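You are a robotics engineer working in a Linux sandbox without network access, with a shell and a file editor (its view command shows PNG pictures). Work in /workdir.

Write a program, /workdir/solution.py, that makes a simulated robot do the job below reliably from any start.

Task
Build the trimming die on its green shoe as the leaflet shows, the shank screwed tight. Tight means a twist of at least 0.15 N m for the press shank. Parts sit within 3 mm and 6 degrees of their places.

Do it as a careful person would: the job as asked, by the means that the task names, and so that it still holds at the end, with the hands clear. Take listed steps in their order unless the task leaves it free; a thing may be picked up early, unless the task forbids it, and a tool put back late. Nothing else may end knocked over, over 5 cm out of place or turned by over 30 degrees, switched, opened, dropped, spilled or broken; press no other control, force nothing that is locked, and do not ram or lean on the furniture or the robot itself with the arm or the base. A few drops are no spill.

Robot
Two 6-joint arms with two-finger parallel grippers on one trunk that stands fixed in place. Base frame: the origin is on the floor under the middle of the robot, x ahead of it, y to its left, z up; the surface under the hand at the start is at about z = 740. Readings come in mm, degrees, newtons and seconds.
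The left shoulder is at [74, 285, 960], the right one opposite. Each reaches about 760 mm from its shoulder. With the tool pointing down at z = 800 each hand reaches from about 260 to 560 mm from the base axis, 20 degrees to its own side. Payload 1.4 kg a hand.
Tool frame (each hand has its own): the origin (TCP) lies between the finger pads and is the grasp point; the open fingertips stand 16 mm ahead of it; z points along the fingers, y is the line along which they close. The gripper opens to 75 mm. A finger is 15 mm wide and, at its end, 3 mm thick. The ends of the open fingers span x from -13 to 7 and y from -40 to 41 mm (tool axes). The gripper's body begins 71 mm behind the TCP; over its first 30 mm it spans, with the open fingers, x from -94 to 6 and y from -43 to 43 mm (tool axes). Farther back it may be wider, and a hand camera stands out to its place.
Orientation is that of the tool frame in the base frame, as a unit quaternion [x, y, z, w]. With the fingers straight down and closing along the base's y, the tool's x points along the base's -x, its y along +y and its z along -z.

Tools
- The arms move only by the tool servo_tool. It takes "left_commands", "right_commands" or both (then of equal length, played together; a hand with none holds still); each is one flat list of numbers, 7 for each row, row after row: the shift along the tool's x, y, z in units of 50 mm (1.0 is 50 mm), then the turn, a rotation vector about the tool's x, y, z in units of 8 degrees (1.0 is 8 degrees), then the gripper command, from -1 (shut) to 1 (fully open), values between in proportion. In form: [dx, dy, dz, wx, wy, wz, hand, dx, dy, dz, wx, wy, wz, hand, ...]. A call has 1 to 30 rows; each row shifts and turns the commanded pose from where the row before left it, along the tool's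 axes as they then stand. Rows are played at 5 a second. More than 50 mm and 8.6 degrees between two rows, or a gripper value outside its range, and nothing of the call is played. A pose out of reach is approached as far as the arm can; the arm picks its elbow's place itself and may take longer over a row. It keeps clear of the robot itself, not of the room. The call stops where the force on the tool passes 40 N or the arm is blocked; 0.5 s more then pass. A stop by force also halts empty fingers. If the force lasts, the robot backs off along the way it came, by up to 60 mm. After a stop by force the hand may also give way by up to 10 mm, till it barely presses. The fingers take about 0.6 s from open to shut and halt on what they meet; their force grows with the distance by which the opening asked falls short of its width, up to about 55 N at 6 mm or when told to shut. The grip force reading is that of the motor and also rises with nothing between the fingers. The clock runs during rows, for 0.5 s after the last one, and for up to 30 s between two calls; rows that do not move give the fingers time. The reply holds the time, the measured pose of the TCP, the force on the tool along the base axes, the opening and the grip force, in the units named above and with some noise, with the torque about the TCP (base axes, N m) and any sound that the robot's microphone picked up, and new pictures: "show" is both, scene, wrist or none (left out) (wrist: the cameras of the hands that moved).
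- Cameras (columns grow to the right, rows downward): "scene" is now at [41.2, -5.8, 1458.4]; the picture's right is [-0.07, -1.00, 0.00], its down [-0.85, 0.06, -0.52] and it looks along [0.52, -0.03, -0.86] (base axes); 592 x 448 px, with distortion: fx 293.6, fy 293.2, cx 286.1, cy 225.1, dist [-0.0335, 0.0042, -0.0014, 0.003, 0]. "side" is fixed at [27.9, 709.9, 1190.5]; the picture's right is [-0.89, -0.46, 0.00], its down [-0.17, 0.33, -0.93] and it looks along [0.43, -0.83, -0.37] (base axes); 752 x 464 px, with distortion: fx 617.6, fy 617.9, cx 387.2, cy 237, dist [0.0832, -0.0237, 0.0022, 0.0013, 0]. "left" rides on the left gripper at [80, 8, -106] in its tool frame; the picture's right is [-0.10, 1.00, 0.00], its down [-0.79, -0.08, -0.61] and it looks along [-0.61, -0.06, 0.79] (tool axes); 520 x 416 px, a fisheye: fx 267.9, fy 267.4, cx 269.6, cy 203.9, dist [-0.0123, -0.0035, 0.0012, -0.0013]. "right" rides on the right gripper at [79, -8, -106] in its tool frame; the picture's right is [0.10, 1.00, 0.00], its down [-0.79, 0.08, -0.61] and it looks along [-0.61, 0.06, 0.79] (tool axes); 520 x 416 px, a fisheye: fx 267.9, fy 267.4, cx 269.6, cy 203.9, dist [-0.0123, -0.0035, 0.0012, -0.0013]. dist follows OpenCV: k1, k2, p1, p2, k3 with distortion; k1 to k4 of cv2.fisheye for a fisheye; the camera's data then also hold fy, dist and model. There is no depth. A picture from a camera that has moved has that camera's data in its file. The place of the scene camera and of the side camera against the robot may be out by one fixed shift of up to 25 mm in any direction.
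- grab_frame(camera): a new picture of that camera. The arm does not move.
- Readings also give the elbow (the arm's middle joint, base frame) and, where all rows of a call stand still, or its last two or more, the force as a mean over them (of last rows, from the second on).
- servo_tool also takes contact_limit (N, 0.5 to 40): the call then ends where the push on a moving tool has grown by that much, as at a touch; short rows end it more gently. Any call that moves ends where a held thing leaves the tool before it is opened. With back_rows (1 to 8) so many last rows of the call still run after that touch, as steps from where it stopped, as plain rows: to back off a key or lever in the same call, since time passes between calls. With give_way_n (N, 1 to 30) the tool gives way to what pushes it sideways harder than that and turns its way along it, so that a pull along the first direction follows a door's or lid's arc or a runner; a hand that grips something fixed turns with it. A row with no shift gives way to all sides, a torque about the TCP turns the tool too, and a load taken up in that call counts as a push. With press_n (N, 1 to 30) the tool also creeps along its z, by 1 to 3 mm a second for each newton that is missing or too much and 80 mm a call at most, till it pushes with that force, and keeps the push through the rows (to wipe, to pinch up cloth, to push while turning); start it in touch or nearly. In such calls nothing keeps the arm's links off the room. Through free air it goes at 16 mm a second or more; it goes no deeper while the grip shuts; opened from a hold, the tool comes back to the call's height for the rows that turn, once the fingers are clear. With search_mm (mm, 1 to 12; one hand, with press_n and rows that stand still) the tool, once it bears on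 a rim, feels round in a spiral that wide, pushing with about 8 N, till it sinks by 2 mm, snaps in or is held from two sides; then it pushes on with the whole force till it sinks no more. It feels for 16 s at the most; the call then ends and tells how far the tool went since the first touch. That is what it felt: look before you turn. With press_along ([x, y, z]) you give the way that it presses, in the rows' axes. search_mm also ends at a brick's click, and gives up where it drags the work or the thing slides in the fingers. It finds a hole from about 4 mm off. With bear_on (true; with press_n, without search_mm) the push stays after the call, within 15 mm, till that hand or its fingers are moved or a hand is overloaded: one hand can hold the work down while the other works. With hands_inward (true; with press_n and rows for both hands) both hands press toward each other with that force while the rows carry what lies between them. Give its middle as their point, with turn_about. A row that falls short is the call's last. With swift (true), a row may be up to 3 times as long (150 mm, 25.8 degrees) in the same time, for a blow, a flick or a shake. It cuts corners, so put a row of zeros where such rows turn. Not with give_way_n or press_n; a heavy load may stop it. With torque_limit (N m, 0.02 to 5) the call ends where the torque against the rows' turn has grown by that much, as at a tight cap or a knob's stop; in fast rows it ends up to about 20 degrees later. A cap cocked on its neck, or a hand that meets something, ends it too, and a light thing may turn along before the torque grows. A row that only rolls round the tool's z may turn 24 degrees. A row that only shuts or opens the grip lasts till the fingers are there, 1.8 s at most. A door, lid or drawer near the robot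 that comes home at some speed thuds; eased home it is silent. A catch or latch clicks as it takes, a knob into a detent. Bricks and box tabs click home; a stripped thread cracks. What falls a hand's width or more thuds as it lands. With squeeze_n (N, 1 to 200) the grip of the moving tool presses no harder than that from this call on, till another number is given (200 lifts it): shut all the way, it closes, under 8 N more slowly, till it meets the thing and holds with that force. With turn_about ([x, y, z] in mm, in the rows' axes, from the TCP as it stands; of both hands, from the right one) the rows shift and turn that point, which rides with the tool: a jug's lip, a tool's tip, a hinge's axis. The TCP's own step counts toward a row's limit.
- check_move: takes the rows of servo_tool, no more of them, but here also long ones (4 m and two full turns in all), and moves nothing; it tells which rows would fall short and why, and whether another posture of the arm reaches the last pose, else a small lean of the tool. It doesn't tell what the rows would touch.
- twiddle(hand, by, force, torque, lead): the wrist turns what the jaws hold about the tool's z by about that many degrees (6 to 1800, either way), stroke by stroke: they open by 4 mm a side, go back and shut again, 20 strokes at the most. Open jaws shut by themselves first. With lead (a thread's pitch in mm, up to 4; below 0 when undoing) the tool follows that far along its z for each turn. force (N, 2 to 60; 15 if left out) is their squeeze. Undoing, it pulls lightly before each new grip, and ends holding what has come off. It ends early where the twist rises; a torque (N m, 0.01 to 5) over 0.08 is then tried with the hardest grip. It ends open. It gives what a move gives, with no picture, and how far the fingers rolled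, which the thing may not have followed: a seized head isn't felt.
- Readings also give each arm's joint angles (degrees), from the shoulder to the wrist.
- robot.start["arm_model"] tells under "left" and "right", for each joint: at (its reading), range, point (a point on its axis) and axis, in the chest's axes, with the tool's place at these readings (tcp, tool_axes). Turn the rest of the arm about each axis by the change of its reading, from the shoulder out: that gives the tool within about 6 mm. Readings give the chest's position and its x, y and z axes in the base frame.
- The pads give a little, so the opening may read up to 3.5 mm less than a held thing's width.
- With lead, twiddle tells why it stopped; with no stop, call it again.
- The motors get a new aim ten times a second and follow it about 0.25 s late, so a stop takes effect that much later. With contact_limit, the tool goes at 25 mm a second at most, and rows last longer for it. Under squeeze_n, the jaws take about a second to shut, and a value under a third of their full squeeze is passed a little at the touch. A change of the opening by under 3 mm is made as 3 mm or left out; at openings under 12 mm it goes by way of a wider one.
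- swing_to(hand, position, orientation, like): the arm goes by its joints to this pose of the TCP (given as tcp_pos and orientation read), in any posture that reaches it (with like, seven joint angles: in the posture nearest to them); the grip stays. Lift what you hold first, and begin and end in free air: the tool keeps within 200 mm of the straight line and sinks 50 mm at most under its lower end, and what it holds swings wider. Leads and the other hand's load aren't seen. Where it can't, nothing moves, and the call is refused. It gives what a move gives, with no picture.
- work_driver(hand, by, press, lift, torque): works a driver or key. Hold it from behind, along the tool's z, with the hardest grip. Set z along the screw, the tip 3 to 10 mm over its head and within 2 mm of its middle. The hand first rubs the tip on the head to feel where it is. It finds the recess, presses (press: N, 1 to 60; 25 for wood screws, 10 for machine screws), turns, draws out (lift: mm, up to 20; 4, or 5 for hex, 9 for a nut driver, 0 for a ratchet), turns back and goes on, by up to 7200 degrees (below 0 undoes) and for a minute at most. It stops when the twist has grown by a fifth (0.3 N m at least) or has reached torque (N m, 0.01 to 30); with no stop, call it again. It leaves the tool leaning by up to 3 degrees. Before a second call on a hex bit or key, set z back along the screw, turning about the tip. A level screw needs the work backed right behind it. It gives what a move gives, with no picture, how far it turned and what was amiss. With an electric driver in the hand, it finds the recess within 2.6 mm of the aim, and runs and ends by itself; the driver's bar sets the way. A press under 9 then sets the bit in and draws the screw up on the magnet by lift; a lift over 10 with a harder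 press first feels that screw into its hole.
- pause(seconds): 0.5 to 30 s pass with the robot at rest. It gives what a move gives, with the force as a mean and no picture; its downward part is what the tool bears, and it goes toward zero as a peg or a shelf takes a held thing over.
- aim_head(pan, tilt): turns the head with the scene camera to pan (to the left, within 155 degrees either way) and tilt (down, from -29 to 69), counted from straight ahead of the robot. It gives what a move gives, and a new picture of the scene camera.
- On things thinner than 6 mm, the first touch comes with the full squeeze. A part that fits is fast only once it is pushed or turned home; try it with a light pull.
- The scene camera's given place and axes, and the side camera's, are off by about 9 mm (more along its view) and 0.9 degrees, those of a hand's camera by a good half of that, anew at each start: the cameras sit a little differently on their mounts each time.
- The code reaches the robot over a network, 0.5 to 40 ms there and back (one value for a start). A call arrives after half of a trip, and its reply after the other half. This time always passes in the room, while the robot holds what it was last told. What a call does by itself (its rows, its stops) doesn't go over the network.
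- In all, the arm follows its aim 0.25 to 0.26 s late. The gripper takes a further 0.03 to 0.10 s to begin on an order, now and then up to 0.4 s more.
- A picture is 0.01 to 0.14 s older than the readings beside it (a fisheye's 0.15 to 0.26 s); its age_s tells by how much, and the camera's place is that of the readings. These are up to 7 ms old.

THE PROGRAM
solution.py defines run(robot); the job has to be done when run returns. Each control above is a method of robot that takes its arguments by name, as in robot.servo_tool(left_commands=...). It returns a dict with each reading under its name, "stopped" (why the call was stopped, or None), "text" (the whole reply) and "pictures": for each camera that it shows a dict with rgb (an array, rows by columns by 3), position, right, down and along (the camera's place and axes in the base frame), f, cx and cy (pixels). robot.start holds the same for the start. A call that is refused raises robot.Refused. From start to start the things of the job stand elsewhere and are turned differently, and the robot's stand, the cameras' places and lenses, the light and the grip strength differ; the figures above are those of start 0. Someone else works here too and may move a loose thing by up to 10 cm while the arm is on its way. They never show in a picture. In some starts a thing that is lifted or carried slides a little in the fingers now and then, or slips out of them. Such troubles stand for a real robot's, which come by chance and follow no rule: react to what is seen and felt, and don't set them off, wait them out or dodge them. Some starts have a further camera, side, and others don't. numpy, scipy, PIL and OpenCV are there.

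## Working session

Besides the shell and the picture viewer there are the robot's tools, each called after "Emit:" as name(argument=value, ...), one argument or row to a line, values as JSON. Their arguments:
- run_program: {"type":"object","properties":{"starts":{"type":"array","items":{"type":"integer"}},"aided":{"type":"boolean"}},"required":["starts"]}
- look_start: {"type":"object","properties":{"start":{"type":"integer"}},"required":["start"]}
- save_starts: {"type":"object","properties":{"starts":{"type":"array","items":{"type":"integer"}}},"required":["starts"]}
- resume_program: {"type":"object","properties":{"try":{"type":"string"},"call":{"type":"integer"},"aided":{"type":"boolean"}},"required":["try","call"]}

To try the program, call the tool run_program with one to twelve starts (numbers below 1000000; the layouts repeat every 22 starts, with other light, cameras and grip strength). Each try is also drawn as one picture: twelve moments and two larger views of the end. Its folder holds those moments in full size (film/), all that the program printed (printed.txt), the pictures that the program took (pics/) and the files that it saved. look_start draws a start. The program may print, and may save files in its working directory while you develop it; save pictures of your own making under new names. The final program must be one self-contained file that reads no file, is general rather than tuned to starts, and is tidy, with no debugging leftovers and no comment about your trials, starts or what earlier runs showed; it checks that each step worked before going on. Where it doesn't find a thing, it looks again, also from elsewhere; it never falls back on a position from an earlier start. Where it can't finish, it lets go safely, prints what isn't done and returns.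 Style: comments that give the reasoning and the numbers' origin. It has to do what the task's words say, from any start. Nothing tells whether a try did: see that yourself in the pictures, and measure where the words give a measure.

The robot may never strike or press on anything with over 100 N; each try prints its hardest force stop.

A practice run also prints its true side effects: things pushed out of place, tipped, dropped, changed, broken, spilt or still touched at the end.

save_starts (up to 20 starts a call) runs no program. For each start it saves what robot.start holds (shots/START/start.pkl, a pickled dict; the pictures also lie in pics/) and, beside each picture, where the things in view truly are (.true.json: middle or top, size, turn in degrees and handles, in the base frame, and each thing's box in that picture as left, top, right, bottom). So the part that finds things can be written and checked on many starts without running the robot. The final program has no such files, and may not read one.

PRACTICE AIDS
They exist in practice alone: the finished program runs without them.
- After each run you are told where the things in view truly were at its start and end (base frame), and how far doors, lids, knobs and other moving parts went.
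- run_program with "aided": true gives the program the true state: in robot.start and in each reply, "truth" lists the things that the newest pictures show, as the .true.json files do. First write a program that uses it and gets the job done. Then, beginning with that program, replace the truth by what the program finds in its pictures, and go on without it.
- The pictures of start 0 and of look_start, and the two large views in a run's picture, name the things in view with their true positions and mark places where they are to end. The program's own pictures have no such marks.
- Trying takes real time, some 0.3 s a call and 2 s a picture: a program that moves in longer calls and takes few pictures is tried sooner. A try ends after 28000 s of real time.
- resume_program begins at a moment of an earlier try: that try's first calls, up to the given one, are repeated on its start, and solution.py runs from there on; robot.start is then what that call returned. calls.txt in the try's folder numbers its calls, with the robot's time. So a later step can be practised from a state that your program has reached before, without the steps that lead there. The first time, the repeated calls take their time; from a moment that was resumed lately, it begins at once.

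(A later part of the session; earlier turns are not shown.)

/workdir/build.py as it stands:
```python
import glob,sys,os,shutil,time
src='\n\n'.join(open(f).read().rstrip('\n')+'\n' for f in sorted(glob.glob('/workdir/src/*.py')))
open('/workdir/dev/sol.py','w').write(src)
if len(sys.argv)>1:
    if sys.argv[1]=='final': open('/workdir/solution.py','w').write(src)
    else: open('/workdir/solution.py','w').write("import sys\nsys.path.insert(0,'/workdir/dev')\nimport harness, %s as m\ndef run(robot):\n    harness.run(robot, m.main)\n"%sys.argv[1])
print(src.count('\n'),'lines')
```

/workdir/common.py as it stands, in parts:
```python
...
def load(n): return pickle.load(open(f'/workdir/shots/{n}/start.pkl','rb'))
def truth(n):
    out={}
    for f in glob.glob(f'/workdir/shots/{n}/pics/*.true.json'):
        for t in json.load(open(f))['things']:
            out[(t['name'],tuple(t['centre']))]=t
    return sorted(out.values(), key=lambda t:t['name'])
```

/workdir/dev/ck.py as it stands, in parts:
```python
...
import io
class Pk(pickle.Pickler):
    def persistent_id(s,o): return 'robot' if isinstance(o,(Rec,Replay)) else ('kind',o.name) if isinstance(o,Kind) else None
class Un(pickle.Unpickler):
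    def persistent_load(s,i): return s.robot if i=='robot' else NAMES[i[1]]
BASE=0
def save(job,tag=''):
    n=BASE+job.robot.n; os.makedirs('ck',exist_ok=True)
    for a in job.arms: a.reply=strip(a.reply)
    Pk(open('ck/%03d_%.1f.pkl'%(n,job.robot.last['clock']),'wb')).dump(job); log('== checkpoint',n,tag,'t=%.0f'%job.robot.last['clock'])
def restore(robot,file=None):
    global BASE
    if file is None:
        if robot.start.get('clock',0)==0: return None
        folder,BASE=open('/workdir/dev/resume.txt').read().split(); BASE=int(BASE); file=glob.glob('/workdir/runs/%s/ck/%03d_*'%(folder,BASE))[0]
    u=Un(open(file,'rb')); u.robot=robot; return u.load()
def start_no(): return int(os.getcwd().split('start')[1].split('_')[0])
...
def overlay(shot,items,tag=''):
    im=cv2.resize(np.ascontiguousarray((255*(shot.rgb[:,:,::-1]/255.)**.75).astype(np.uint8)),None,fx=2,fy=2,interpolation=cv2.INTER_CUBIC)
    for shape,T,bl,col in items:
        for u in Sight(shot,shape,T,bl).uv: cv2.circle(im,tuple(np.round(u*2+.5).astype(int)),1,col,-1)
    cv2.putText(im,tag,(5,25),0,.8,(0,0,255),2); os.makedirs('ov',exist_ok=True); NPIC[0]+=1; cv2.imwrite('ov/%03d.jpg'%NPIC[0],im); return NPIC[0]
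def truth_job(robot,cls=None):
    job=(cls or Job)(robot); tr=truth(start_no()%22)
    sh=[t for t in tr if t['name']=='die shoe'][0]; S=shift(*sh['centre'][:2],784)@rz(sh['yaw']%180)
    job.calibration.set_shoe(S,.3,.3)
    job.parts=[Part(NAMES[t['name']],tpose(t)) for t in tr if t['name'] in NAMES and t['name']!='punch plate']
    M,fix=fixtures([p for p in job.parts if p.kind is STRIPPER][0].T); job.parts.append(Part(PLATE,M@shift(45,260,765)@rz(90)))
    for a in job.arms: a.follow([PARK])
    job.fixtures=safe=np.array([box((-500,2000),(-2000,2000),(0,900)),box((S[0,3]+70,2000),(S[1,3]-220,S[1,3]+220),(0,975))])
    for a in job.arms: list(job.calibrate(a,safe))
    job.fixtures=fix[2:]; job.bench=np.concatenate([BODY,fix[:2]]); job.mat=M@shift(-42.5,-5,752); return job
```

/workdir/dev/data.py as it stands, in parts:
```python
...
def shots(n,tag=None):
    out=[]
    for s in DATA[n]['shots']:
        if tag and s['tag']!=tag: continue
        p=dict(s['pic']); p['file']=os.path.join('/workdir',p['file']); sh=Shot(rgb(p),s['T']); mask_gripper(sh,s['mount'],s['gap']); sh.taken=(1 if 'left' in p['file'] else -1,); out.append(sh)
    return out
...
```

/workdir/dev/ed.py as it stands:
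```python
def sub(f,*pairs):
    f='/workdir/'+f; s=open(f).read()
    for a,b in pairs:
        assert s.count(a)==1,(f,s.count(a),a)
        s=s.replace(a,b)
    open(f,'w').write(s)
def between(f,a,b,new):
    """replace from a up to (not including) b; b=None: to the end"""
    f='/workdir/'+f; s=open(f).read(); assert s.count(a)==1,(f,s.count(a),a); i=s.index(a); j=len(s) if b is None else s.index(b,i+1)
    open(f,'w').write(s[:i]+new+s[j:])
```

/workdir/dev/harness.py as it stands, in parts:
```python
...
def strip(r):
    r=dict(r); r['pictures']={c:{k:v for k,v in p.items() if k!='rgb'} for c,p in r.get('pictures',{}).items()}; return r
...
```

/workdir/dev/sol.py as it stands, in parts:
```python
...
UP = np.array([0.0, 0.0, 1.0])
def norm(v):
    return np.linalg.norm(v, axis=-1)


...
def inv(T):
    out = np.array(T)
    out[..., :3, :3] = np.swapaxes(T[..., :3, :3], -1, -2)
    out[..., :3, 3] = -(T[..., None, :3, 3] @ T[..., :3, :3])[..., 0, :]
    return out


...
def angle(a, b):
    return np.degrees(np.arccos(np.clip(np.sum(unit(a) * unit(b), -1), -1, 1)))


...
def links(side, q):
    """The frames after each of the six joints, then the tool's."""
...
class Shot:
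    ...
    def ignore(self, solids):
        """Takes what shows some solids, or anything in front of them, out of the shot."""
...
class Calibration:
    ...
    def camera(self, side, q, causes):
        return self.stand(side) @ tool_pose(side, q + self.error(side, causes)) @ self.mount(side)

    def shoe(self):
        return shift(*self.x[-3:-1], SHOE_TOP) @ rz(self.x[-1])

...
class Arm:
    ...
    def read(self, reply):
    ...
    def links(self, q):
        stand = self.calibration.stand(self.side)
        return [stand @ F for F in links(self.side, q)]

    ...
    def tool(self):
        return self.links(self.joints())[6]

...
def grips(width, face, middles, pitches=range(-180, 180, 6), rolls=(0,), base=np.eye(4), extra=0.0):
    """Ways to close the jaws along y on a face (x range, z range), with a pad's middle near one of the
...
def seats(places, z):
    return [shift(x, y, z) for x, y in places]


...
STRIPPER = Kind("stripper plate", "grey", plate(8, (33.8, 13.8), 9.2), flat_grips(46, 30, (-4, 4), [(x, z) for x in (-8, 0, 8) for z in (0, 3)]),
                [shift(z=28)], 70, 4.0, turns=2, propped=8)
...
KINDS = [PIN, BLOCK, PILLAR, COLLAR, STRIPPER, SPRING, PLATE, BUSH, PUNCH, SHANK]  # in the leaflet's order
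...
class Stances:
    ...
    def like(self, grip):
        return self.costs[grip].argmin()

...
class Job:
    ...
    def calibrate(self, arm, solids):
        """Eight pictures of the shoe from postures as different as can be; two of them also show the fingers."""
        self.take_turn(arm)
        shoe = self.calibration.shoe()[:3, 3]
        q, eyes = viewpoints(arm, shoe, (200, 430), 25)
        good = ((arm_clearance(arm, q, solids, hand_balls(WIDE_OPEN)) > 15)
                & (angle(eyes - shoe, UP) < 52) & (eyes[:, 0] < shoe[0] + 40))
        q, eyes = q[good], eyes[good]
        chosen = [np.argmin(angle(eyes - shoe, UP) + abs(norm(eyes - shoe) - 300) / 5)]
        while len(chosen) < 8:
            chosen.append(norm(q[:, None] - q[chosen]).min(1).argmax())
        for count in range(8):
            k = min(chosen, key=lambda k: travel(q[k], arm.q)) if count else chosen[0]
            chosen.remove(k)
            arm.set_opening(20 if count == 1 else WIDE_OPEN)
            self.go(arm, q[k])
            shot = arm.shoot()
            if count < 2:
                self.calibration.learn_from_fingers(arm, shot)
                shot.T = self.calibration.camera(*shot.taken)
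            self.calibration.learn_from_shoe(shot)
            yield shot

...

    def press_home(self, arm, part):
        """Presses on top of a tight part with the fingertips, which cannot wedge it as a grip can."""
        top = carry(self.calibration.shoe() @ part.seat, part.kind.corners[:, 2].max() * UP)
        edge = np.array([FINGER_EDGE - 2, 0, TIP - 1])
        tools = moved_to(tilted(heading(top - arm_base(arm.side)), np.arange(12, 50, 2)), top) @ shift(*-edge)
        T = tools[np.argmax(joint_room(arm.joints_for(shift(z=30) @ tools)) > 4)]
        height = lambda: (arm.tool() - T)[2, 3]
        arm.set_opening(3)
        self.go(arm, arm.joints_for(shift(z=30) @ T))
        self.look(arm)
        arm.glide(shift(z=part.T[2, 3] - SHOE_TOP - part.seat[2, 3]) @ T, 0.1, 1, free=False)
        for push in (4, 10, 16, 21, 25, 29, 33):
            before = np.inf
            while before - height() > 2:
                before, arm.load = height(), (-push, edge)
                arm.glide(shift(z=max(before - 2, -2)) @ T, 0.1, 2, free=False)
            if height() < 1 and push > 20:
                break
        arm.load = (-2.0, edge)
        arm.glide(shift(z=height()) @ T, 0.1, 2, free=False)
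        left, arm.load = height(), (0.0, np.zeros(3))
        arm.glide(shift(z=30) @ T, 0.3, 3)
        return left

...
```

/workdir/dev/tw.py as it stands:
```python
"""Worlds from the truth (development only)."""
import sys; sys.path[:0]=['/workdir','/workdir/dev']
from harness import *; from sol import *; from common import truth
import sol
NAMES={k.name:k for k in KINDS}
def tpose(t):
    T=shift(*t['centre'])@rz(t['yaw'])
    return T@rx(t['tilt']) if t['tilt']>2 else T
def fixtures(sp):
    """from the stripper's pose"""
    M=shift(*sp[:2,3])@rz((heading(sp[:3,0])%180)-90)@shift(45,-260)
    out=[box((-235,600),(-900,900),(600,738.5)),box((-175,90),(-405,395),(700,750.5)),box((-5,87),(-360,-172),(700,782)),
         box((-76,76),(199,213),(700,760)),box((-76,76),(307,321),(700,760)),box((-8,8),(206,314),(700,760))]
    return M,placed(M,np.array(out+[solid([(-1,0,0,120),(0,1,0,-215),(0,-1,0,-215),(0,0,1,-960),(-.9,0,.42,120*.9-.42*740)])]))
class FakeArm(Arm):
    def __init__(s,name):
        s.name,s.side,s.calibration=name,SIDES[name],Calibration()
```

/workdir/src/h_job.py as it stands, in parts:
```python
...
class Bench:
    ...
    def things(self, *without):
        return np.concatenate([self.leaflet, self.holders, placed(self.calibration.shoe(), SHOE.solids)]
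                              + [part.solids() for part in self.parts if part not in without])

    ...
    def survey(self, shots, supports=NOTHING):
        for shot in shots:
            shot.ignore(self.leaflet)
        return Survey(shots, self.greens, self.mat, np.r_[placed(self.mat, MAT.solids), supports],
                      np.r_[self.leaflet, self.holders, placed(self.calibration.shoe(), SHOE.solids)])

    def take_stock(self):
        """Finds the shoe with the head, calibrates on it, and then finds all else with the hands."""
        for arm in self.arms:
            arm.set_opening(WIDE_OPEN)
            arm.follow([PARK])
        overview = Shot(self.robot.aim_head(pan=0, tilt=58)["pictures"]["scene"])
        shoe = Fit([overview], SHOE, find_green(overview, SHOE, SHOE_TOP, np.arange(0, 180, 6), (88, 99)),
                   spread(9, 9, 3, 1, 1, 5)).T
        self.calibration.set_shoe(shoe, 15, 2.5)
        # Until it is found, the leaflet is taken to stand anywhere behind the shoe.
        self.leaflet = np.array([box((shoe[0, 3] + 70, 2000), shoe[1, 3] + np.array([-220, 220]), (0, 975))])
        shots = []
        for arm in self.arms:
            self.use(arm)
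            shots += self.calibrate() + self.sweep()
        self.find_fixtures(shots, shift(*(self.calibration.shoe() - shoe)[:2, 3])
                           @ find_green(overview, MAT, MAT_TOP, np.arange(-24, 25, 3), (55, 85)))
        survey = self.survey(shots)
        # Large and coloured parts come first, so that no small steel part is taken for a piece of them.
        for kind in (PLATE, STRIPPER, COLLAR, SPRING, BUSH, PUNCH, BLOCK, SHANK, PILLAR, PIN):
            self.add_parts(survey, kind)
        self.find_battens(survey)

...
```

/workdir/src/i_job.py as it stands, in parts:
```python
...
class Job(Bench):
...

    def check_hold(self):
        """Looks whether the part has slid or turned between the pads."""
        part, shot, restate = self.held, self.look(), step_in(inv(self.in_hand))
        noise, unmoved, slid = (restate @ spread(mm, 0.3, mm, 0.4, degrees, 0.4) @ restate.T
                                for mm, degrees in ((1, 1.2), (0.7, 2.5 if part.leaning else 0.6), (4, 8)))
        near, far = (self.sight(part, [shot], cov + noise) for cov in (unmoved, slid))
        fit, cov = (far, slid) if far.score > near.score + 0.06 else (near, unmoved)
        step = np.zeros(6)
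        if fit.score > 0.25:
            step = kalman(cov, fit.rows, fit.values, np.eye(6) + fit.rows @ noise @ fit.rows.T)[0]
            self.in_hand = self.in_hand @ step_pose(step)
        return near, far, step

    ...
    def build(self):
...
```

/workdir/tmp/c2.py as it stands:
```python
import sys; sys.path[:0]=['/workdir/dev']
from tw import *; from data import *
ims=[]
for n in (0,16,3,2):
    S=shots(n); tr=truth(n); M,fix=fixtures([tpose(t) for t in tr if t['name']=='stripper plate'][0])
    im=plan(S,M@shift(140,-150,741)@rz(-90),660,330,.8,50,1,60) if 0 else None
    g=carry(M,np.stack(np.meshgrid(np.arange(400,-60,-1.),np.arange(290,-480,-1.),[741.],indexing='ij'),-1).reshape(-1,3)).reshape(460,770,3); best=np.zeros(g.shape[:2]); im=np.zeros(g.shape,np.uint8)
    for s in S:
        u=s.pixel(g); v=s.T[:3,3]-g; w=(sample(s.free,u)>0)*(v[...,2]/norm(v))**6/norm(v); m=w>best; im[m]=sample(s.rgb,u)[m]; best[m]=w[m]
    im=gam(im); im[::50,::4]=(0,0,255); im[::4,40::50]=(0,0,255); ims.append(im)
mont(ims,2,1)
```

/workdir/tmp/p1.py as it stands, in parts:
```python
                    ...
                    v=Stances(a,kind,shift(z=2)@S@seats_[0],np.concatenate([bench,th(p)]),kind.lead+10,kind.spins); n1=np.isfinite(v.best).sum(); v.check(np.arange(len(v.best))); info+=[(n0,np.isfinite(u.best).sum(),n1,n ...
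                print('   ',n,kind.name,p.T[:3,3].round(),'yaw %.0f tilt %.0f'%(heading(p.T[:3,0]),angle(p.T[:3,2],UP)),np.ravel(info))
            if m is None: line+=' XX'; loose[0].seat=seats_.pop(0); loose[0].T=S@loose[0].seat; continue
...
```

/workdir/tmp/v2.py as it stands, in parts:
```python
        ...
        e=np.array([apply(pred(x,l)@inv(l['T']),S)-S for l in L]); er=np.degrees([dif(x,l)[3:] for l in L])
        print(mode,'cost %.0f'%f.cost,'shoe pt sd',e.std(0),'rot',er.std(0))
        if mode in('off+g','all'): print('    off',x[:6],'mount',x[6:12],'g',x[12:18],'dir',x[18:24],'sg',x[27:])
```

```bash
cd /workdir && cat tmp/c6.py | head -40
```

```text
import sys; sys.path[:0]=['/workdir','/workdir/tmp']
from c2 import *; from common import *
data={}
for d in sorted(glob.glob('runs/0*/states.pkl')):
    d=os.path.dirname(d); n=int(d.split('start')[1]); L=records(d); states=pickle.load(open(d+'/states.pkl','rb'))[0]
    t=[t for t in truth(n) if t['name']=='die shoe'][0]; tr=np.r_[t['centre'][:2],t['yaw']%180]
    cal=Calibration(); cal.set_shoe(shift(*tr[:2])@rz(tr[2]),.3,.3); cnt={}; sc=[]
    class A:
        def camera(a): return cal.camera(a.side,a.q,a.way)
    for k,h,tag,q,way,gap in states:
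        a=A(); a.side,a.q,a.way,a.gap=SIDES[h],q,way,gap; cal.travelled(a.side,100); cnt[h]=cnt.get(h,0)+1
        sh=Shot(rgb(L[k][2]['pictures'][h]))
        if cnt[h]<3 and not cal.learn_from_fingers(a,sh): print('fingers failed',n,h)
        sh.T=a.camera(); mask_gripper(sh,cal.mount(a.side),gap); f=cal.learn_from_shoe(a,sh)
        if tag=='cal' and not f.used: print('unused',n,h,cnt[h],'%.2f'%f.score,f.count)
    for s in(1,-1): cal.travelled(s,1000)
    data[n]=dict(shoe=cal.shoe(),x=cal.x,P=cal.P,shots=[dict(pic=L[k][2]['pictures'][h],T=cal.camera(SIDES[h],q,way),mount=cal.mount(SIDES[h]),gap=gap,tag=tag,side=SIDES[h]) for k,h,tag,q,way,gap in states])
pickle.dump(data,open('tmp/survey.pkl','wb'))
```

```bash
cd /workdir && python3 - <<'EOF'
import sys; sys.path[:0]=['/workdir/dev']
from ed import *
sub('src/h_job.py',("            shot.ignore(self.leaflet)\n","            shot.T = self.calibration.camera(*shot.taken)\n            shot.ignore(self.leaflet)\n"))
EOF
mv src/h_job.py src/h_bench.py
cat > dev/tr.py <<'EOF'
"""Logging by wrapping methods (development only)."""
from ck import *
import sol,inspect,ck
JOB=[None]
def wrap(cls,name,after=None,before=None):
    f=getattr(cls,name)
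    def g(*a,**k):
        if before: before(*a,**k)
        r=f(*a,**k)
        if after: after(r,*a,**k)
        return r
    setattr(cls,name,g)
def fmt(v,n=1): return '['+' '.join(('%.*f'%(n,x)).replace('-0.0','0') if abs(x)<.05 and n==1 else '%.*f'%(n,x) for x in np.ravel(v))+']'
def roomstep(A,B):
    """B less A, along the room's axes"""
    return np.r_[B[:3,3]-A[:3,3],np.degrees(Rotation.from_matrix(B[:3,:3]@A[:3,:3].T).as_rotvec())]
def caller():
    f=sys._getframe(2)
    while f and not(f.f_code.co_filename.endswith('sol.py') and f.f_code.co_name not in('glide','follow','bring','<lambda>','<genexpr>','<listcomp>','sight','look','must')): f=f.f_back
    return f.f_code.co_name if f else ''
short=lambda k:k.name.split()[0 if k is STRIPPER else -1]
def true_near(job,kind,T):
    name={'punch':'trimming punch'}.get(kind.name,kind.name); tt=[t for t in job.robot.last.get('truth',[]) if t['name']==name]
    if not tt: return ''
    t=min(tt,key=lambda t:norm(t['centre']-T[:3,3])); d=t['centre']-T[:3,3]
    return ' TRUE%s tilt %d/%.0f'%(fmt(d),t['tilt'],angle(T[:3,2],UP)) if norm(d)<150 else ''
def after_follow(r,a,path,pace=1.,rest=0,free=True,**k):
    job=JOB[0]; H=job.in_hand if job and job.held else np.eye(4); T=a.tool()@H; goal=a.links(np.array(path[-1]))[6]@H
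    S=inv(a.calibration.shoe())
    log('   %d'%(ck.BASE+a.robot.n),a.name[0],caller(),'at',fmt((S@T)[:3,3]),'miss',fmt(roomstep(S@goal,S@T)),'load %.0f'%a.load[0],'F',fmt(a.force,0),'gap %.1f'%a.gap,'' if r else 'STOP '+str(a.stop))
    if not r: log('! stop in',caller(),ck.BASE+a.robot.n,a.stop)
wrap(Arm,'follow',after_follow)
def after_sight(f,job,part,shots,cov):
    shot=shots[-1]; c=caller(); n=overlay(shot,[(part.kind.shape,f.T,job.things(part),(255,0,255))],c); S=inv(job.calibration.shoe())
    log('  fit',c,short(part.kind),'pic',n,'shoe %.2f/%d%s'%(shot.shoe.score,shot.shoe.count,'' if shot.shoe.used else 'x'),'score %.2f/%d'%(f.score,f.count),'moved',fmt(roomstep(S@part.T,S@f.T))+true_near(job,part.kind,f.T))
    os.makedirs('fits',exist_ok=True); pickle.dump((c,part.kind.name,shot.picture,shot.T,shot.free,part.T,cov,job.things(part),f.T,f.score,[t for t in job.robot.last.get('truth',[])]),open('fits/%03d.pkl'%n,'wb'))
wrap(Job,'sight',after_sight)
def after_plan(m,job,kind):
    if m is None: return log('PLAN',short(kind),'none')
    G=kind.grips[m.grip]; u=m.source; T=u.poses[u.like(m.grip)]@G
    log('PLAN',short(kind),m.source.arm.name[0],'cost %.0f'%m.cost,'at',fmt(m.part.T[:3,3],0),'tilt %.0f'%angle(m.part.T[:3,2],UP),'grip',fmt(G[:3,3],0),'pitch %.0f/%.0f'%(angle(T[:3,2],-UP),angle(G[:3,2],-UP)),'seat' if m.target.seat is not None else 'to '+fmt(m.target.poses[0][:3,3],0))
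wrap(Job,'plan',after_plan)
wrap(Job,'step',before=lambda job,kind:save(job,short(kind)))
wrap(Job,'tighten',before=lambda job,*a:save(job,'tighten'))
wrap(Job,'recover',before=lambda job,t:log('! TROUBLE',ck.BASE+job.robot.n,t))
wrap(Job,'shut_on',lambda r,job,w,*a:log('  shut gap %.1f of %.1f'%(job.arm.gap,w),fmt(getattr(job,'stroke',[]),2)))
wrap(Job,'check_hold',lambda r,job:log('  hold step',fmt(np.r_[r[2][:3],np.degrees(r[2][3:])])) if r else 0)
wrap(Job,'lower',lambda r,job,*a:log('  left %.1f'%r))
wrap(Job,'press_home',lambda r,job,p:log('  pressed %.1f'%p.proud))
def after_add(found,job,sv,kind,*a):
    tr=truth(start_no()%22) if not job.robot.last.get('truth') or len(sv.shots)>20 else job.robot.last['truth']; out=[]
    for p in found:
        d=[t['centre']-p.T[:3,3] for t in tr if t['name']==kind.name]
        out.append('%.2f'%p.fit.rank+fmt(p.T[:3,3],0)+'t%.0f'%angle(p.T[:3,2],UP)+('e%.0f'%norm(np.array(d)).min() if d else ''))
    log('FOUND',short(kind),*out)
wrap(Bench,'add_parts',after_add)
EOF
cat > dev/full.py <<'EOF'
from tr import *
def main(robot):
    job=restore(robot); fresh=job is None; job=JOB[0]=job or Job(robot)
    if fresh: job.take_stock(); log('shoe',fmt(job.calibration.x[-3:]))
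    try: job.build(); print('done')
    except Trouble as t: print('GAVE UP',t); log('! GAVE UP',t)
EOF
python3 - <<'EOF'
import sys; sys.path[:0]=['/workdir/dev']
from ed import *
between('dev/ck.py','def truth_job',None,'')
sub('dev/ck.py',("    for a in job.arms: a.reply=strip(a.reply)\n","    for a in job.arms: a.reply=strip(a.reply)\n    for p in job.parts: p.__dict__.pop('fit',None)\n"),
 ("('kind',o.name) if isinstance(o,Kind) else None","('kind',o.name) if isinstance(o,Kind) else SEATS.get(id(o))"),
 ("else NAMES[i[1]]","else NAMES[i[1]] if i[0]=='kind' else NAMES[i[1]].seats[i[2]]"),
 ("class Pk(","SEATS={id(s):('seat',k.name,i) for k in KINDS for i,s in enumerate(k.seats)}\nclass Pk("))
EOF
cat > dev/show.py <<'EOF'
"""show.py RUN [level 0..3] [from call] [to call]"""
import sys,re,glob
for d in sorted(glob.glob('/workdir/runs/'+sys.argv[1]+'*')):
    lev=int(sys.argv[2]) if len(sys.argv)>2 else 0; lo,hi=(list(map(int,sys.argv[3:]))+[0,9999][len(sys.argv[3:]):])[:2]; n=0; print('##',d.split('/')[-1])
    for l in open(d+'/log.txt').read().split('\n'):
        m=re.match(r'(?:   |== checkpoint )(\d+)',l); n=int(m.group(1)) if m else n
        depth=3 if l.startswith('   ') else 2 if l.startswith('  ') else 1 if l.startswith(('PLAN','FOUND','==','shoe')) else 0
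        if l.startswith(('  File','    ')): depth=0
        if depth<=lev and lo<=n<=hi and l and not(lev==3 and ' go at' in l): print(re.sub(r' +',' ',l).replace('0.0','0').replace('-0 ','0 ').replace('checkpoint ','')[:170])
EOF
python3 build.py full; df -h /workdir | tail -1; du -sh runs
```

```text
1889 lines
/dev/vda        252G  2.6G   79G   4% /
1.1G	runs
```

Emit:
run_program(
  starts=[1,10],
  aided=true,
)

```text
start 1: the program ran to its end; ended at 427 s after 232 calls; force stops 0; side effects: none; picture: runs/028_start1/film.png
truly, at the start (base frame, mm): die shoe middle [529.0, -39.0, 768.0], turned 91.0 degrees; dowel pin middle [358.0, -352.0, 774.0], turned 149.0 degrees; dowel pin middle [589.0, -200.0, 774.0], turned -72.0 degrees; dowel pin middle [575.0, -443.0, 774.0], turned 74.0 degrees; dowel pin middle [350.0, -439.0, 774.0], turned 168.0 degrees; die block middle [328.0, 238.0, 761.0], turned 77.0 degrees; guide pillar middle [576.0, -288.0, 819.0], turned -88.0 degrees; stop collar middle [344.0, -396.0, 764.0], turned 174.0 degrees; die spring middle [311.0, -74.0, 754.0], turned 71.0 degrees; guide bush middle [340.0, -131.0, 761.0], turned 88.0 degrees; die block middle [321.0, 93.0, 761.0], turned 152.0 degrees; guide pillar middle [580.0, -388.0, 819.0], turned -88.0 degrees; stop collar middle [408.0, -227.0, 764.0], turned -58.0 degrees; die spring middle [440.0, -273.0, 766.0], turned 7.0 degrees; guide bush middle [322.0, -478.0, 749.0], turned -11.0 degrees; stripper plate middle [448.0, 183.0, 764.0], turned -88.0 degrees
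truly, at the end (base frame, mm): die shoe middle [529.0, -39.0, 768.0], turned 91.0 degrees; dowel pin middle [362.0, -188.0, 774.0], turned 20.0 degrees; dowel pin middle [589.0, -200.0, 774.0], turned -72.0 degrees; dowel pin middle [575.0, -443.0, 774.0], turned 74.0 degrees; dowel pin middle [375.0, -270.0, 758.0], turned -155.0 degrees; die block middle [328.0, 238.0, 761.0], turned 77.0 degrees; guide pillar middle [576.0, -288.0, 819.0], turned -88.0 degrees; stop collar middle [344.0, -396.0, 764.0], turned 174.0 degrees; die spring middle [311.0, -74.0, 754.0], turned 71.0 degrees; guide bush middle [340.0, -131.0, 761.0], turned 88.0 degrees; die block middle [322.0, 94.0, 761.0], turned 153.0 degrees; guide pillar middle [580.0, -388.0, 819.0], turned -88.0 degrees; stop collar middle [408.0, -227.0, 764.0], turned -58.0 degrees; die spring middle [440.0, -273.0, 766.0], turned 7.0 degrees; guide bush middle [322.0, -478.0, 749.0], turned -11.0 degrees; stripper plate middle [448.0, 183.0, 764.0], turned -88.0 degrees
~~~~~~~~^^
  File "/workdir/dev/sol.py", line 1879, in build
    self.recover(trouble)
    ~~~~~~~~~~~~^^^^^^^^^
  File "/workdir/dev/tr.py", line 9, in g
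    r=f(*a,**k)
  File "/workdir/dev/sol.py", line 1871, in recover
    self.search(lost.kind, lost.T[:3, 3])
    ~~~~~~~~~~~^^^^^^^^^^^^^^^^^^^^^^^^^^
  File "/workdir/dev/sol.py", line 1616, in search
    under = [placed(self.calibration.shoe(), SHOE.solids), NOTHING if kind.propped else self.holders]
                                                                      ^^^^^^^^^^^^
AttributeError: 'Kind' object has no attribute 'propped'

calls 232 clock 426.8 cpu 25

start 10: the program ran to its end; ended at 1298 s after 683 calls; force stops 0; side effects: none; picture: runs/028_start10/film.png
truly, at the start (base frame, mm): die shoe middle [480.0, 80.0, 768.0], turned -90.0 degrees; dowel pin middle [592.0, -160.0, 762.0], turned -161.0 degrees; dowel pin middle [508.0, -71.0, 774.0], turned -16.0 degrees; dowel pin middle [620.0, -192.0, 762.0], turned 76.0 degrees; dowel pin middle [330.0, -54.0, 774.0], turned -26.0 degrees; die block middle [308.0, 370.0, 761.0], turned 167.0 degrees; guide pillar middle [546.0, -135.0, 819.0], turned -90.0 degrees; stop collar middle [417.0, -66.0, 764.0], turned -27.0 degrees; die spring middle [426.0, -245.0, 766.0], turned 11.0 degrees; guide bush middle [362.0, -318.0, 761.0], turned -55.0 degrees; die block middle [379.0, 149.0, 761.0], turned -100.0 degrees; guide pillar middle [546.0, -235.0, 819.0], turned -90.0 degrees; stop collar middle [348.0, -249.0, 764.0], turned -179.0 degrees; die spring middle [459.0, -319.0, 766.0], turned 89.0 degrees; guide bush middle [279.0, 158.0, 749.0], turned 139.0 degrees; stripper plate middle [435.0, 340.0, 764.0], turned -90.0 degrees
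truly, at the end (base frame, mm): die shoe middle [481.0, 80.0, 768.0], turned -90.0 degrees; dowel pin middle [506.0, 118.0, 778.0], turned 148.0 degrees; dowel pin middle [455.0, 42.0, 778.0], turned -3.0 degrees; dowel pin middle [505.0, 42.0, 778.0], turned 124.0 degrees; dowel pin middle [455.0, 118.0, 778.0], turned 177.0 degrees; die block middle [500.0, 80.0, 793.0], turned 90.0 degrees; guide pillar middle [481.0, 156.0, 817.0], turned -54.0 degrees; stop collar middle [481.0, 156.0, 796.0], turned -157.0 degrees; die spring middle [480.0, 4.0, 830.0], turned -7.0 degrees; guide bush middle [478.0, 4.0, 854.0], turned 160.0 degrees; die block middle [461.0, 80.0, 793.0], turned -90.0 degrees; guide pillar middle [479.0, 4.0, 817.0], turned -61.0 degrees; stop collar middle [480.0, 4.0, 796.0], turned 167.0 degrees; die spring middle [481.0, 156.0, 830.0], turned 90.0 degrees; guide bush middle [482.0, 156.0, 854.0], turned 74.0 degrees; stripper plate middle [480.0, 80.0, 812.0], turned 90.0 degrees
done
calls 683 clock 1298.3 cpu 34
```

```bash
cd /workdir && python3 dev/show.py 028_start1/ 2 | head -60; python3 dev/show.py 028_start10 2 | grep -v "^==" | cut -c1-135 | tail -n +11
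```

```text
## calls.txt
FOUND pin 0.87[511 -67 774]t1e5 0.77[332 -51 775]t1e4 0.74[595 -156 762]t1e5 0.66[624 -188 763]t2e5
shoe [481.3 84.2 90.3]
PLAN pin l cost 11 at [332 -51 775] tilt 1 grip [0 0 26] pitch 1/0 seat
 fit pick pin pic 1 shoe 0.90/29x score 0.41/52 moved [0 0.5 0.2 1.1 -0.8 -0.4] TRUE[-1.8 -2.5 -1.5] tilt 0/0
 shut gap 10.4 of 12.0 []
 fit check_hold pin pic 2 shoe 0.71/209 score 0.66/24 moved [0.5 -0.4 0.2 -0.2 0.3 0] TRUE[-2.2 -4.4 -1.6] tilt 1/1
 fit check_hold pin pic 3 shoe 0.71/209 score 0.67/24 moved [0.9 -0.7 1.0 -0.1 0.6 0] TRUE[-2.5 -4.8 -2.5] tilt 1/1
 hold step [-0.2 0.1 0.1 0.2 0 0]
 left 7.8
 fit check_seat pin pic 4 shoe 0.72/199 score 0.45/34 moved [0.1 0 -0.6 0.4 -0.3 0] TRUE[-1.1 -4.2 -0.3] tilt 1/0
 pressed 1.6
 fit check_seat pin pic 5 shoe 0.77/223 score 0.53/31 moved [-0.1 0.2 -1.2 -0.1 0 0] TRUE[-1.1 -3.7 -0.4] tilt 1/0
PLAN pin r cost 11 at [511 -67 774] tilt 1 grip [-5 0 24] pitch 36/36 seat
 fit pick pin pic 6 shoe 0.73/242 score 0.49/46 moved [-0.2 0.5 0.2 0.3 -0.3 -0.2] TRUE[-2.1 -3.6 -0.3] tilt 0/1
 shut gap 10.4 of 12.0 []
 fit check_hold pin pic 7 shoe 0.71/207 score 0.59/33 moved [1.1 -0.6 -0.1 -1.4 -1.3 0] TRUE[-2.3 -4.0 0] tilt 0/2
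 fit check_hold pin pic 8 shoe 0.71/207 score 0.61/34 moved [-0.4 0.7 1.8 0.8 0.7 0] TRUE[-1.1 -2.4 -1.9] tilt 0/1
 hold step [0.3 0.2 0 0 -0.4 0]
 left 20.7
 fit check_seat pin pic 9 shoe 0.75/215 score 0.43/40 moved [-0.1 -0.3 2.0 0.7 0.5 0] TRUE[0.1 -1.8 -2.7] tilt 8/1
 pressed 1.2
 fit check_seat pin pic 10 shoe 0.68/218 score 0.43/28 moved [-0.3 0 -1.0 -0.2 -0.6 0] TRUE[-1.5 -3.5 -0.3] tilt 1/1
PLAN pin r cost 12 at [624 -188 763] tilt 2 grip [-4 0 25] pitch 31/30 seat
 fit pick pin pic 11 shoe 00/0x score 0.51/53 moved [0 1.1 -0.5 -0.8 -1.1 0.6] TRUE[-2.4 -3.9 -0.3] tilt 0/2
 shut gap 10.8 of 12.0 []
 fit check_hold pin pic 12 shoe 0.60/201 score 0.58/31 moved [0.6 -0.5 1.1 -0.7 -0.6 0] TRUE[-0.6 -3.4 -1.3] tilt 1/1
 fit check_hold pin pic 13 shoe 0.60/201 score 0.56/34 moved [1.9 -1.7 0.2 1.6 1.6 0] TRUE[-1.8 -4.8 -0.5] tilt 1/2
 hold step [0.2 0.1 0.3 0 -0.2 0]
 left 16.8
 fit check_seat pin pic 14 shoe 0.66/200 score 0.40/37 moved [-0.1 -0.2 1.7 0.6 0 0] TRUE[-0.7 -2.9 -1.5] tilt 5/1
 pressed 0.9
 fit check_seat pin pic 15 shoe 0.61/194 score 0.51/28 moved [-0.4 0.4 -0.5 -0.3 -1.4 -0.1] TRUE[-1.1 -3.7 -0.4] tilt 1/1
PLAN pin r cost 17 at [595 -156 762] tilt 1 grip [-6 0 29] pitch 41/42 seat
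 fit pick pin pic 16 shoe 0.53/56 score 0.61/54 moved [0.5 0.9 -0.4 0.5 -1.2 -0.4] TRUE[-2.3 -4.5 0.1] tilt 0/0
 shut gap 10.4 of 12.0 []
 fit check_hold pin pic 17 shoe 0.71/130 score 0.60/32 moved [-0.2 0.5 3.7 -0.8 -0.7 0] TRUE[-0.6 -3.7 -1.6] tilt 1/1
 fit check_hold pin pic 18 shoe 0.71/130 score 0.58/33 moved [-0.9 1.7 4.2 -2.0 -1.4 0] TRUE[0.6 -2.9 -2.0] tilt 1/3
 hold step [-0.2 0.1 1.2 0.1 -0.2 0]
 left 12.6
 fit check_seat pin pic 19 shoe 0.67/138 score 0.56/35 moved [0 -0.4 1.6 0.5 -0.5 0] TRUE[-0.5 -2.9 -0.2] tilt 3/1
 pressed 1.4
 fit check_seat pin pic 20 shoe 0.63/116 score 0.53/28 moved [-0.1 -0.4 -1.5 -0.5 -0.1 0] TRUE[-0.5 -3.8 0.1] tilt 0/1
PLAN block l cost 10 at [380 153 761] tilt 0 grip [-2 -6 14] pitch 18/18 seat
 fit pick block pic 21 shoe 0.70/177 score 0.59/120 moved [0 0.3 0.9 0.1 -0.6 0] TRUE[-0.7 -3.6 -1.2] tilt 0/0
 shut gap 27.7 of 27.6 []
 fit check_hold block pic 22 shoe 0.65/62 score 0.58/87 moved [-1.3 0.4 -1.2 0 0.8 -0.6] TRUE[-0.8 -2.6 -0.3] tilt 0/1
 fit check_hold block pic 23 shoe 0.65/62 score 0.59/87 moved [-1.5 0.4 -1.4 0.1 0.9 -0.6] TRUE[-0.8 -2.4 -0.1] tilt 0/1
 hold step [0.4 -0.2 -0.4 0 -0.2 -0.3]
 left 0.7
 fit check_seat block pic 24 shoe 0.60/109 score 0.61/108 moved [0.4 0.1 0.6 -0.2 -0.3 -0.2] TRUE[-0.7 -4.0 -1.3] tilt 0/0
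PLAN block l cost 11 at [307 374 761] tilt 1 grip [2 -6 14] pitch 12/12 seat
 fit pick block pic 25 shoe 0.84/81 score 0.64/125 moved [0 -1.1 1.1 0.3 0.4 0.1] TRUE[0 -3.6 -1.5] tilt 0/0
 shut gap 27.7 of 27.6 []
 fit check_hold block pic 26 shoe 0.68/78 score 0.51/80 moved [0.4 -0.1 1.6 -0.2 1.4 0.2] TRUE[-1.3 -4.5 -1.7] tilt 0/1
 fit check_hold block pic 27 shoe 0.68/78 score 0.50/79 moved [0.2 0.2 -0.2 -0.1 0.1 0] TRUE[-0.9 -4.3 0.1] tilt 0/0
 hold step [0.2 -0.1 0.5 -0.1 0.3 0.1]
 left 1.8
 fit check_seat block pic 28 shoe 0.71/113 score 0.64/115 moved [0 -0.1 -1.4 0.3 -0.2 -0.1] TRUE[-1.0 -3.7 -0.3] tilt 0/0
PLAN pillar r cost 10 at [549 -231 818] tilt 0 grip [-2 0 48] pitch 30/30 seat
 fit pick pillar pic 29 shoe 0.80/62 score 0.65/76 moved [0 1.3 -0.2 -0.4 0.1 0.6] TRUE[-2.2 -3.0 1.3] tilt 0/0
 shut gap 15.1 of 16.0 []
 fit check_hold pillar pic 30 shoe 0.68/135 score 0.59/65 moved [0 0.3 3.7 0.6 0.2 0] TRUE[-1.0 -2.1 -1.5] tilt 1/1
 fit check_hold pillar pic 31 shoe 0.68/135 score 0.60/65 moved [-0.8 1.0 4.5 0.1 -0.4 0] TRUE[-0.2 -1.3 -2.3] tilt 1/0
 hold step [0 0.1 1.2 0.1 0.1 0]
 left -0.6
 fit check_seat pillar pic 32 shoe 0.68/132 score 0.57/68 moved [-0.8 0.5 -1.2 -0.3 -0.7 0] TRUE[-0.2 -3.0 1.2] tilt 0/1
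PLAN pillar r cost 10 at [549 -131 818] tilt 0 grip [-3 0 33] pitch 48/48 seat
 fit pick pillar pic 33 shoe 0.95/37x score 0.69/74 moved [-0.5 -0.3 -1.1 0.1 0.3 0.1] TRUE[-3.2 -3.8 2.5] tilt 0/0
 shut gap 15.1 of 16.0 []
 fit check_hold pillar pic 34 shoe 0.74/36x score 0.65/55 moved [1.2 -1.1 0.8 -1.8 -2.2 -0.1] TRUE[-2.0 -5.1 2.4] tilt 0/3
 fit check_hold pillar pic 35 shoe 0.74/36x score 0.65/53 moved [-0.1 0.1 2.5 -1.7 -2.0 0] TRUE[-0.8 -3.8 0.7] tilt 0/3
 hold step [0.3 0.1 0.2 0.1 -0.6 0]
 left -2.5
 fit check_seat pillar pic 36 shoe 0.80/36x score 0.59/67 moved [0.3 -0.5 -3.3 1.6 1.2 -0.1] TRUE[-1.6 -4.1 3.3] tilt 0/2
PLAN collar l cost 10 at [419 -62 765] tilt 0 grip [2 0 8] pitch 24/24 seat
 fit pick collar pic 37 shoe 0.53/60 score 0.76/64 moved [0 0.6 -0.3 0.4 0.7 4.8] TRUE[-1.4 -3.6 -0.7] tilt 0/1
 shut gap 24.8 of 26.0 []
 fit check_hold collar pic 38 shoe 0.52/82 score 0.68/41 moved [0.6 -0.2 -0.2 -0.2 0.8 0.1] TRUE[-1.4 -4.2 -1.0] tilt 0/0
 fit check_hold collar pic 39 shoe 0.52/82 score 0.70/34 moved [3.5 -0.2 -3.8 0 -8.8 0] TRUE[-1.4 -7.1 2.6] tilt 0/10
 hold step [0.2 -0.1 -0.1 -0.1 0.2 0]
 left 1.3
 fit check_seat collar pic 40 shoe 0.50/67 score 0.90/33 moved [0.1 -0.6 2.2 0.2 -0.3 0] TRUE[-0.8 -4.2 -3.4] tilt 0/0
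PLAN collar r cost 11 at [351 -246 765] tilt 1 grip [1 0 8] pitch 17/18 seat
 fit pick collar pic 41 shoe 00/0x score 0.85/67 moved [0.1 -0.2 0.5 0 0 -0.8] TRUE[-3.2 -2.8 -1.7] tilt 0/1
 shut gap 24.8 of 26.0 []
 fit check_hold collar pic 42 shoe 0.50/72 score 0.70/42 moved [0.2 0 -0.5 0.2 0.4 0] TRUE[-2.2 -4.2 -0.5] tilt 0/1
 fit check_hold collar pic 43 shoe 0.50/72 score 0.72/44 moved [-3.9 -1.3 -5.3 -3.6 13.7 -0.1] TRUE[-3.5 -0.1 4.3] tilt 0/15
 hold step [-0.1 0 -0.2 -0.1 -0.1 0]
 left 1.9
 fit check_seat collar pic 44 shoe 0.46/59 score 0.85/41 moved [0.4 0.1 1.9 0.2 1.0 0] TRUE[-1.8 -3.8 -3.8] tilt 0/1
PLAN stripper l cost 12 at [435 344 764] tilt 0 grip [-2 0 11] pitch 12/12 seat
 fit pick stripper pic 45 shoe 00/0x score 0.58/153 moved [-1.4 -0.7 0.7 0.1 -0.9 0] TRUE[-0.4 -3.0 -0.9] tilt 0/1
 shut gap 45.7 of 46.0 []
 fit check_hold stripper pic 46 shoe 0.65/30x score 0.46/139 moved [-2.7 -0.4 0 0.1 -0.3 0.3] TRUE[-2.1 -4.0 -0.8] tilt 1/1
 fit check_hold stripper pic 47 shoe 0.65/30x score 0.47/141 moved [-2.6 -0.3 -0.1 0.1 -0.4 0.2] TRUE[-2.0 -4.0 -0.7] tilt 1/1
 hold step [0.9 0.2 0 0 0.1 0.2]
 left 2.7
 fit check_seat stripper pic 48 shoe 0.58/64 score 0.58/136 moved [-0.9 -0.5 -2.1 0.1 -0.2 0.2] TRUE[-1.0 -3.5 -0.6] tilt 0/0
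PLAN spring r cost 10 at [429 -242 768] tilt 1 grip [-2 0 11] pitch 30/30 seat
 fit pick spring pic 49 shoe 0.79/87 score 0.74/75 moved [1.2 -0.6 -1.1 -0.5 -0.1 5.7] TRUE[-3.8 -4.3 -0.7] tilt 0/0
 shut gap 25.6 of 27.0 []
 fit check_hold spring pic 50 shoe 0.61/87 score 0.64/52 moved [0.3 0 0.2 0 -0.1 0] TRUE[-2.6 -5.4 -0.9] tilt 0/1
 fit check_hold spring pic 51 shoe 0.61/87 score 0.63/53 moved [0.3 -0.1 0.1 -0.2 -0.1 0] TRUE[-2.7 -5.4 -0.8] tilt 0/1
 hold step [0 0.1 0.1 0 0 0]
 left 0.5
 fit check_seat spring pic 52 shoe 0.81/112 score 0.44/35 moved [0.9 -1.5 -1.3 0.9 -1.4 0.2] TRUE[-3.3 -5.3 0.9] tilt 0/2
PLAN spring r cost 11 at [463 -316 768] tilt 0 grip [-3 0 6] pitch 54/54 seat
 fit pick spring pic 53 shoe 0.67/112 score 0.44/75 moved [1.1 -0.8 -0.9 -0.3 -0.3 0.3] TRUE[-4.6 -4.0 -1.0] tilt 0/0
 shut gap 25.2 of 27.0 []
 fit check_hold spring pic 54 shoe 00/0x score 0.77/22 moved [-1.0 0.6 0.9 -0.7 -0.4 0] TRUE[-0.9 -4.5 -0.7] tilt 0/1
 fit check_hold spring pic 55 shoe 00/0x score 0.77/22 moved [-1.3 0.9 1.2 -1.7 -1.3 0] TRUE[-0.6 -4.2 -0.9] tilt 0/2
 hold step [-0.4 -0.1 0.3 -0.1 -0.2 0]
 left -0.1
 fit check_seat spring pic 56 shoe 0.86/33x score 0.42/35 moved [0.5 0.1 0.2 -0.4 -1.1 -0.1] TRUE[-1.1 -4.9 -0.2] tilt 0/1
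PLAN plate l cost 11 at [525 345 765] tilt 0 grip [-1 0 7] pitch 12/12 seat
 fit pick plate pic 57 shoe 00/0x score 0.65/163 moved [-0.1 -0.4 0.7 -0.3 -0.5 0]
 shut gap 45.7 of 46.0 []
 fit check_hold plate pic 58 shoe 0.65/28x score 0.59/139 moved [0.1 0 0.2 -0.4 -0.1 0.2]
 fit check_hold plate pic 59 shoe 0.65/28x score 0.60/139 moved [0.1 0 0.2 -0.4 -0.1 0.2]
 hold step [0 0 0.1 0.2 0 0.1]
 left 1.0
 fit check_seat plate pic 60 shoe 0.57/59 score 0.65/142 moved [-0.7 -0.5 -0.1 0.1 -0.1 0.1]
PLAN bush l cost 18 at [279 161 750] tilt 1 grip [2 0 19] pitch 6/6 seat
 fit pick bush pic 61 shoe 0.93/59 score 0.67/72 moved [0.2 0.1 0.5 -0.8 -0.2 0.4] TRUE[-0.1 -3.5 -1.5] tilt 0/0
 shut gap 27.0 of 28.8 []
 fit check_hold bush pic 62 shoe 0.63/111 score 0.51/54 moved [-1.0 -1.3 -1.4 -0.9 0.7 0] TRUE[-2.4 -3.3 0.8] tilt 1/1
 fit check_hold bush pic 63 shoe 0.63/111 score 0.59/54 moved [-2.3 -3.6 -4.1 -3.1 1.6 0] TRUE[-4.7 -2.0 3.5] tilt 1/3
 hold step [4.1 -0.1 -3.9 0.1 -3.5 0]
 left 3.6
 fit check_seat bush pic 64 shoe 0.59/111 score 0.77/44 moved [-0.8 -0.1 5.0 0.6 -0.6 0] TRUE[-0.2 -4.5 -2.6] tilt 3/1
 pressed 2.9
 fit check_seat bush pic 65 shoe 0.55/110 score 0.87/33 moved [-0.9 0.2 -0.4 -0.3 -0.3 0] TRUE[0.1 -4.3 -1.6] tilt 0/0
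PLAN bush r cost 22 at [365 -316 762] tilt 0 grip [-2 0 19] pitch 24/24 seat
 fit pick bush pic 66 shoe 00/0x score 0.60/76 moved [0.4 -0.3 0.3 -0.4 0.8 -0.1] TRUE[-3.8 -2.9 -1.4] tilt 0/1
 shut gap 27.4 of 28.8 []
 fit check_hold bush pic 67 shoe 0.60/96 score 0.46/57 moved [2.0 -3.3 -2.3 -0.9 -0.4 0] TRUE[-5.6 -6.2 1.1] tilt 1/1
 fit check_hold bush pic 68 shoe 0.60/96 score 0.55/57 moved [3.6 -5.6 -4.1 -1.8 -0.9 0] TRUE[-8.0 -7.9 2.8] tilt 1/2
 hold step [6.3 0.2 -3.8 -0.1 -2.0 0]
! TROUBLE 551 the guide bush did not go in
 fit check_hold bush pic 69 shoe 0.80/23x score 0.48/56 moved [1.2 -0.4 0.4 -3.3 -6.3 0] TRUE[-6.2 -9.2 2.9] tilt 5/7
 fit check_hold bush pic 70 shoe 0.80/23x score 0.61/54 moved [1.5 -0.5 0.1 -4.4 -7.7 0] TRUE[-6.3 -9.5 3.2] tilt 5/9
 hold step [1.5 0.2 0.1 0 -8.6 0]
 fit set_down bush pic 71 shoe 0.95/13x score 0.65/74 moved [-5.3 3.4 0.5 0 -0.8 -0.1] TRUE[-3.7 -3.7 -0.1] tilt 0/1
PLAN bush r cost 22 at [377 -273 761] tilt 1 grip [-2 0 19] pitch 23/24 seat
 fit pick bush pic 72 shoe 00/0x score 0.62/77 moved [-1.1 0.2 0.6 -0.6 1.2 0.2] TRUE[-3.5 -2.5 -0.7] tilt 0/1
 shut gap 27.4 of 28.8 []
 fit check_hold bush pic 73 shoe 0.59/96 score 0.52/56 moved [2.8 -4.2 -2.2 -2.1 -0.9 0.1] TRUE[-5.8 -6.8 2.2] tilt 1/2
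 fit check_hold bush pic 74 shoe 0.59/96 score 0.58/56 moved [3.6 -5.3 -3.2 -2.6 -1.1 0.1] TRUE[-7.0 -7.6 3.2] tilt 1/3
 hold step [1.6 0.2 -0.7 -0.1 -0.4 0]
 left 0.7
 fit check_seat bush pic 75 shoe 0.70/113 score 0.80/31 moved [-1.1 0.5 0.9 -1.3 0 0] TRUE[-1.4 -4.1 -0.7] tilt 1/1
 pressed 3.0
 fit check_seat bush pic 76 shoe 0.67/103 score 0.77/31 moved [-1.4 0.6 -1.4 -0.6 -0.1 0] TRUE[-1.3 -3.9 -0.7] tilt 0/1
PLAN punch l cost 13 at [292 19 767] tilt 1 grip [3 0 35] pitch 1/0 seat
 fit pick punch pic 77 shoe 0.92/61 score 0.72/94 moved [0.4 0.1 0.4 0.8 -0.2 -0.4]
 shut gap 31.7 of 32.0 []
 fit check_hold punch pic 78 shoe 0.47/74 score 0.63/74 moved [-0.1 0 -0.2 0.1 0.7 -0.5]
 fit check_hold punch pic 79 shoe 0.47/74 score 0.63/74 moved [-0.1 0 -0.2 0 0.7 -0.5]
 hold step [0 0 -0.1 0 0.1 -0.2]
 left 1.5
 fit check_seat punch pic 80 shoe 0.48/72 score 0.66/81 moved [-0.5 0.3 -1.3 0.5 -0.5 0.2]
PLAN shank r cost 12 at [333 -172 766] tilt 89 grip [-6 0 1] pitch 35/54 seat
 fit pick shank pic 81 shoe 0.91/55 score 0.39/107 moved [0.1 -3.4 -0.5 -1.2 1.0 1.4]
 shut gap 24.5 of 25.0 []
 fit check_hold shank pic 82 shoe 0.89/20x score 0.39/54 moved [0.1 0.1 1.2 -1.8 -0.9 0]
 fit check_hold shank pic 83 shoe 0.89/20x score 0.34/48 moved [-2.6 5.2 0.1 1.5 0.7 0.1]
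 hold step [0 0.1 0.4 -0.1 -0.4 0]
 left 5.2
 fit check_seat shank pic 84 shoe 0.90/35x score 0.38/108 moved [-0.8 -0.7 0.4 1.5 0.7 0.1]
 shut gap 24.5 of 25.0 []
 shut gap 24.1 of 25.0 [00 135.00 01 01]
 shut gap 24.5 of 25.0 [1.00 135.00 01 06]
 shut gap 24.1 of 25.0 [2.00 135.00 01 05]
 shut gap 24.5 of 25.0 [3.00 135.00 01 03]
 shut gap 24.5 of 25.0 [4.00 135.00 01 03]
 shut gap 24.1 of 25.0 [5.00 135.00 01 0.10]
 shut gap 24.5 of 25.0 [6.00 135.00 01 08]
 shut gap 24.1 of 25.0 [7.00 135.00 01 0.19]
 shut gap 24.5 of 25.0 [8.00 135.00 01 0.32]Traceback (most recent call last):
  File "/workdir/dev/show.py", line 5, in <module>
    for l in open(d+'/log.txt').read().split('\n'):
             ~~~~^^^^^^^^^^^^^^
NotADirectoryError: [Errno 20] Not a directory: '/workdir/runs/028_start1/calls.txt/log.txt'
```

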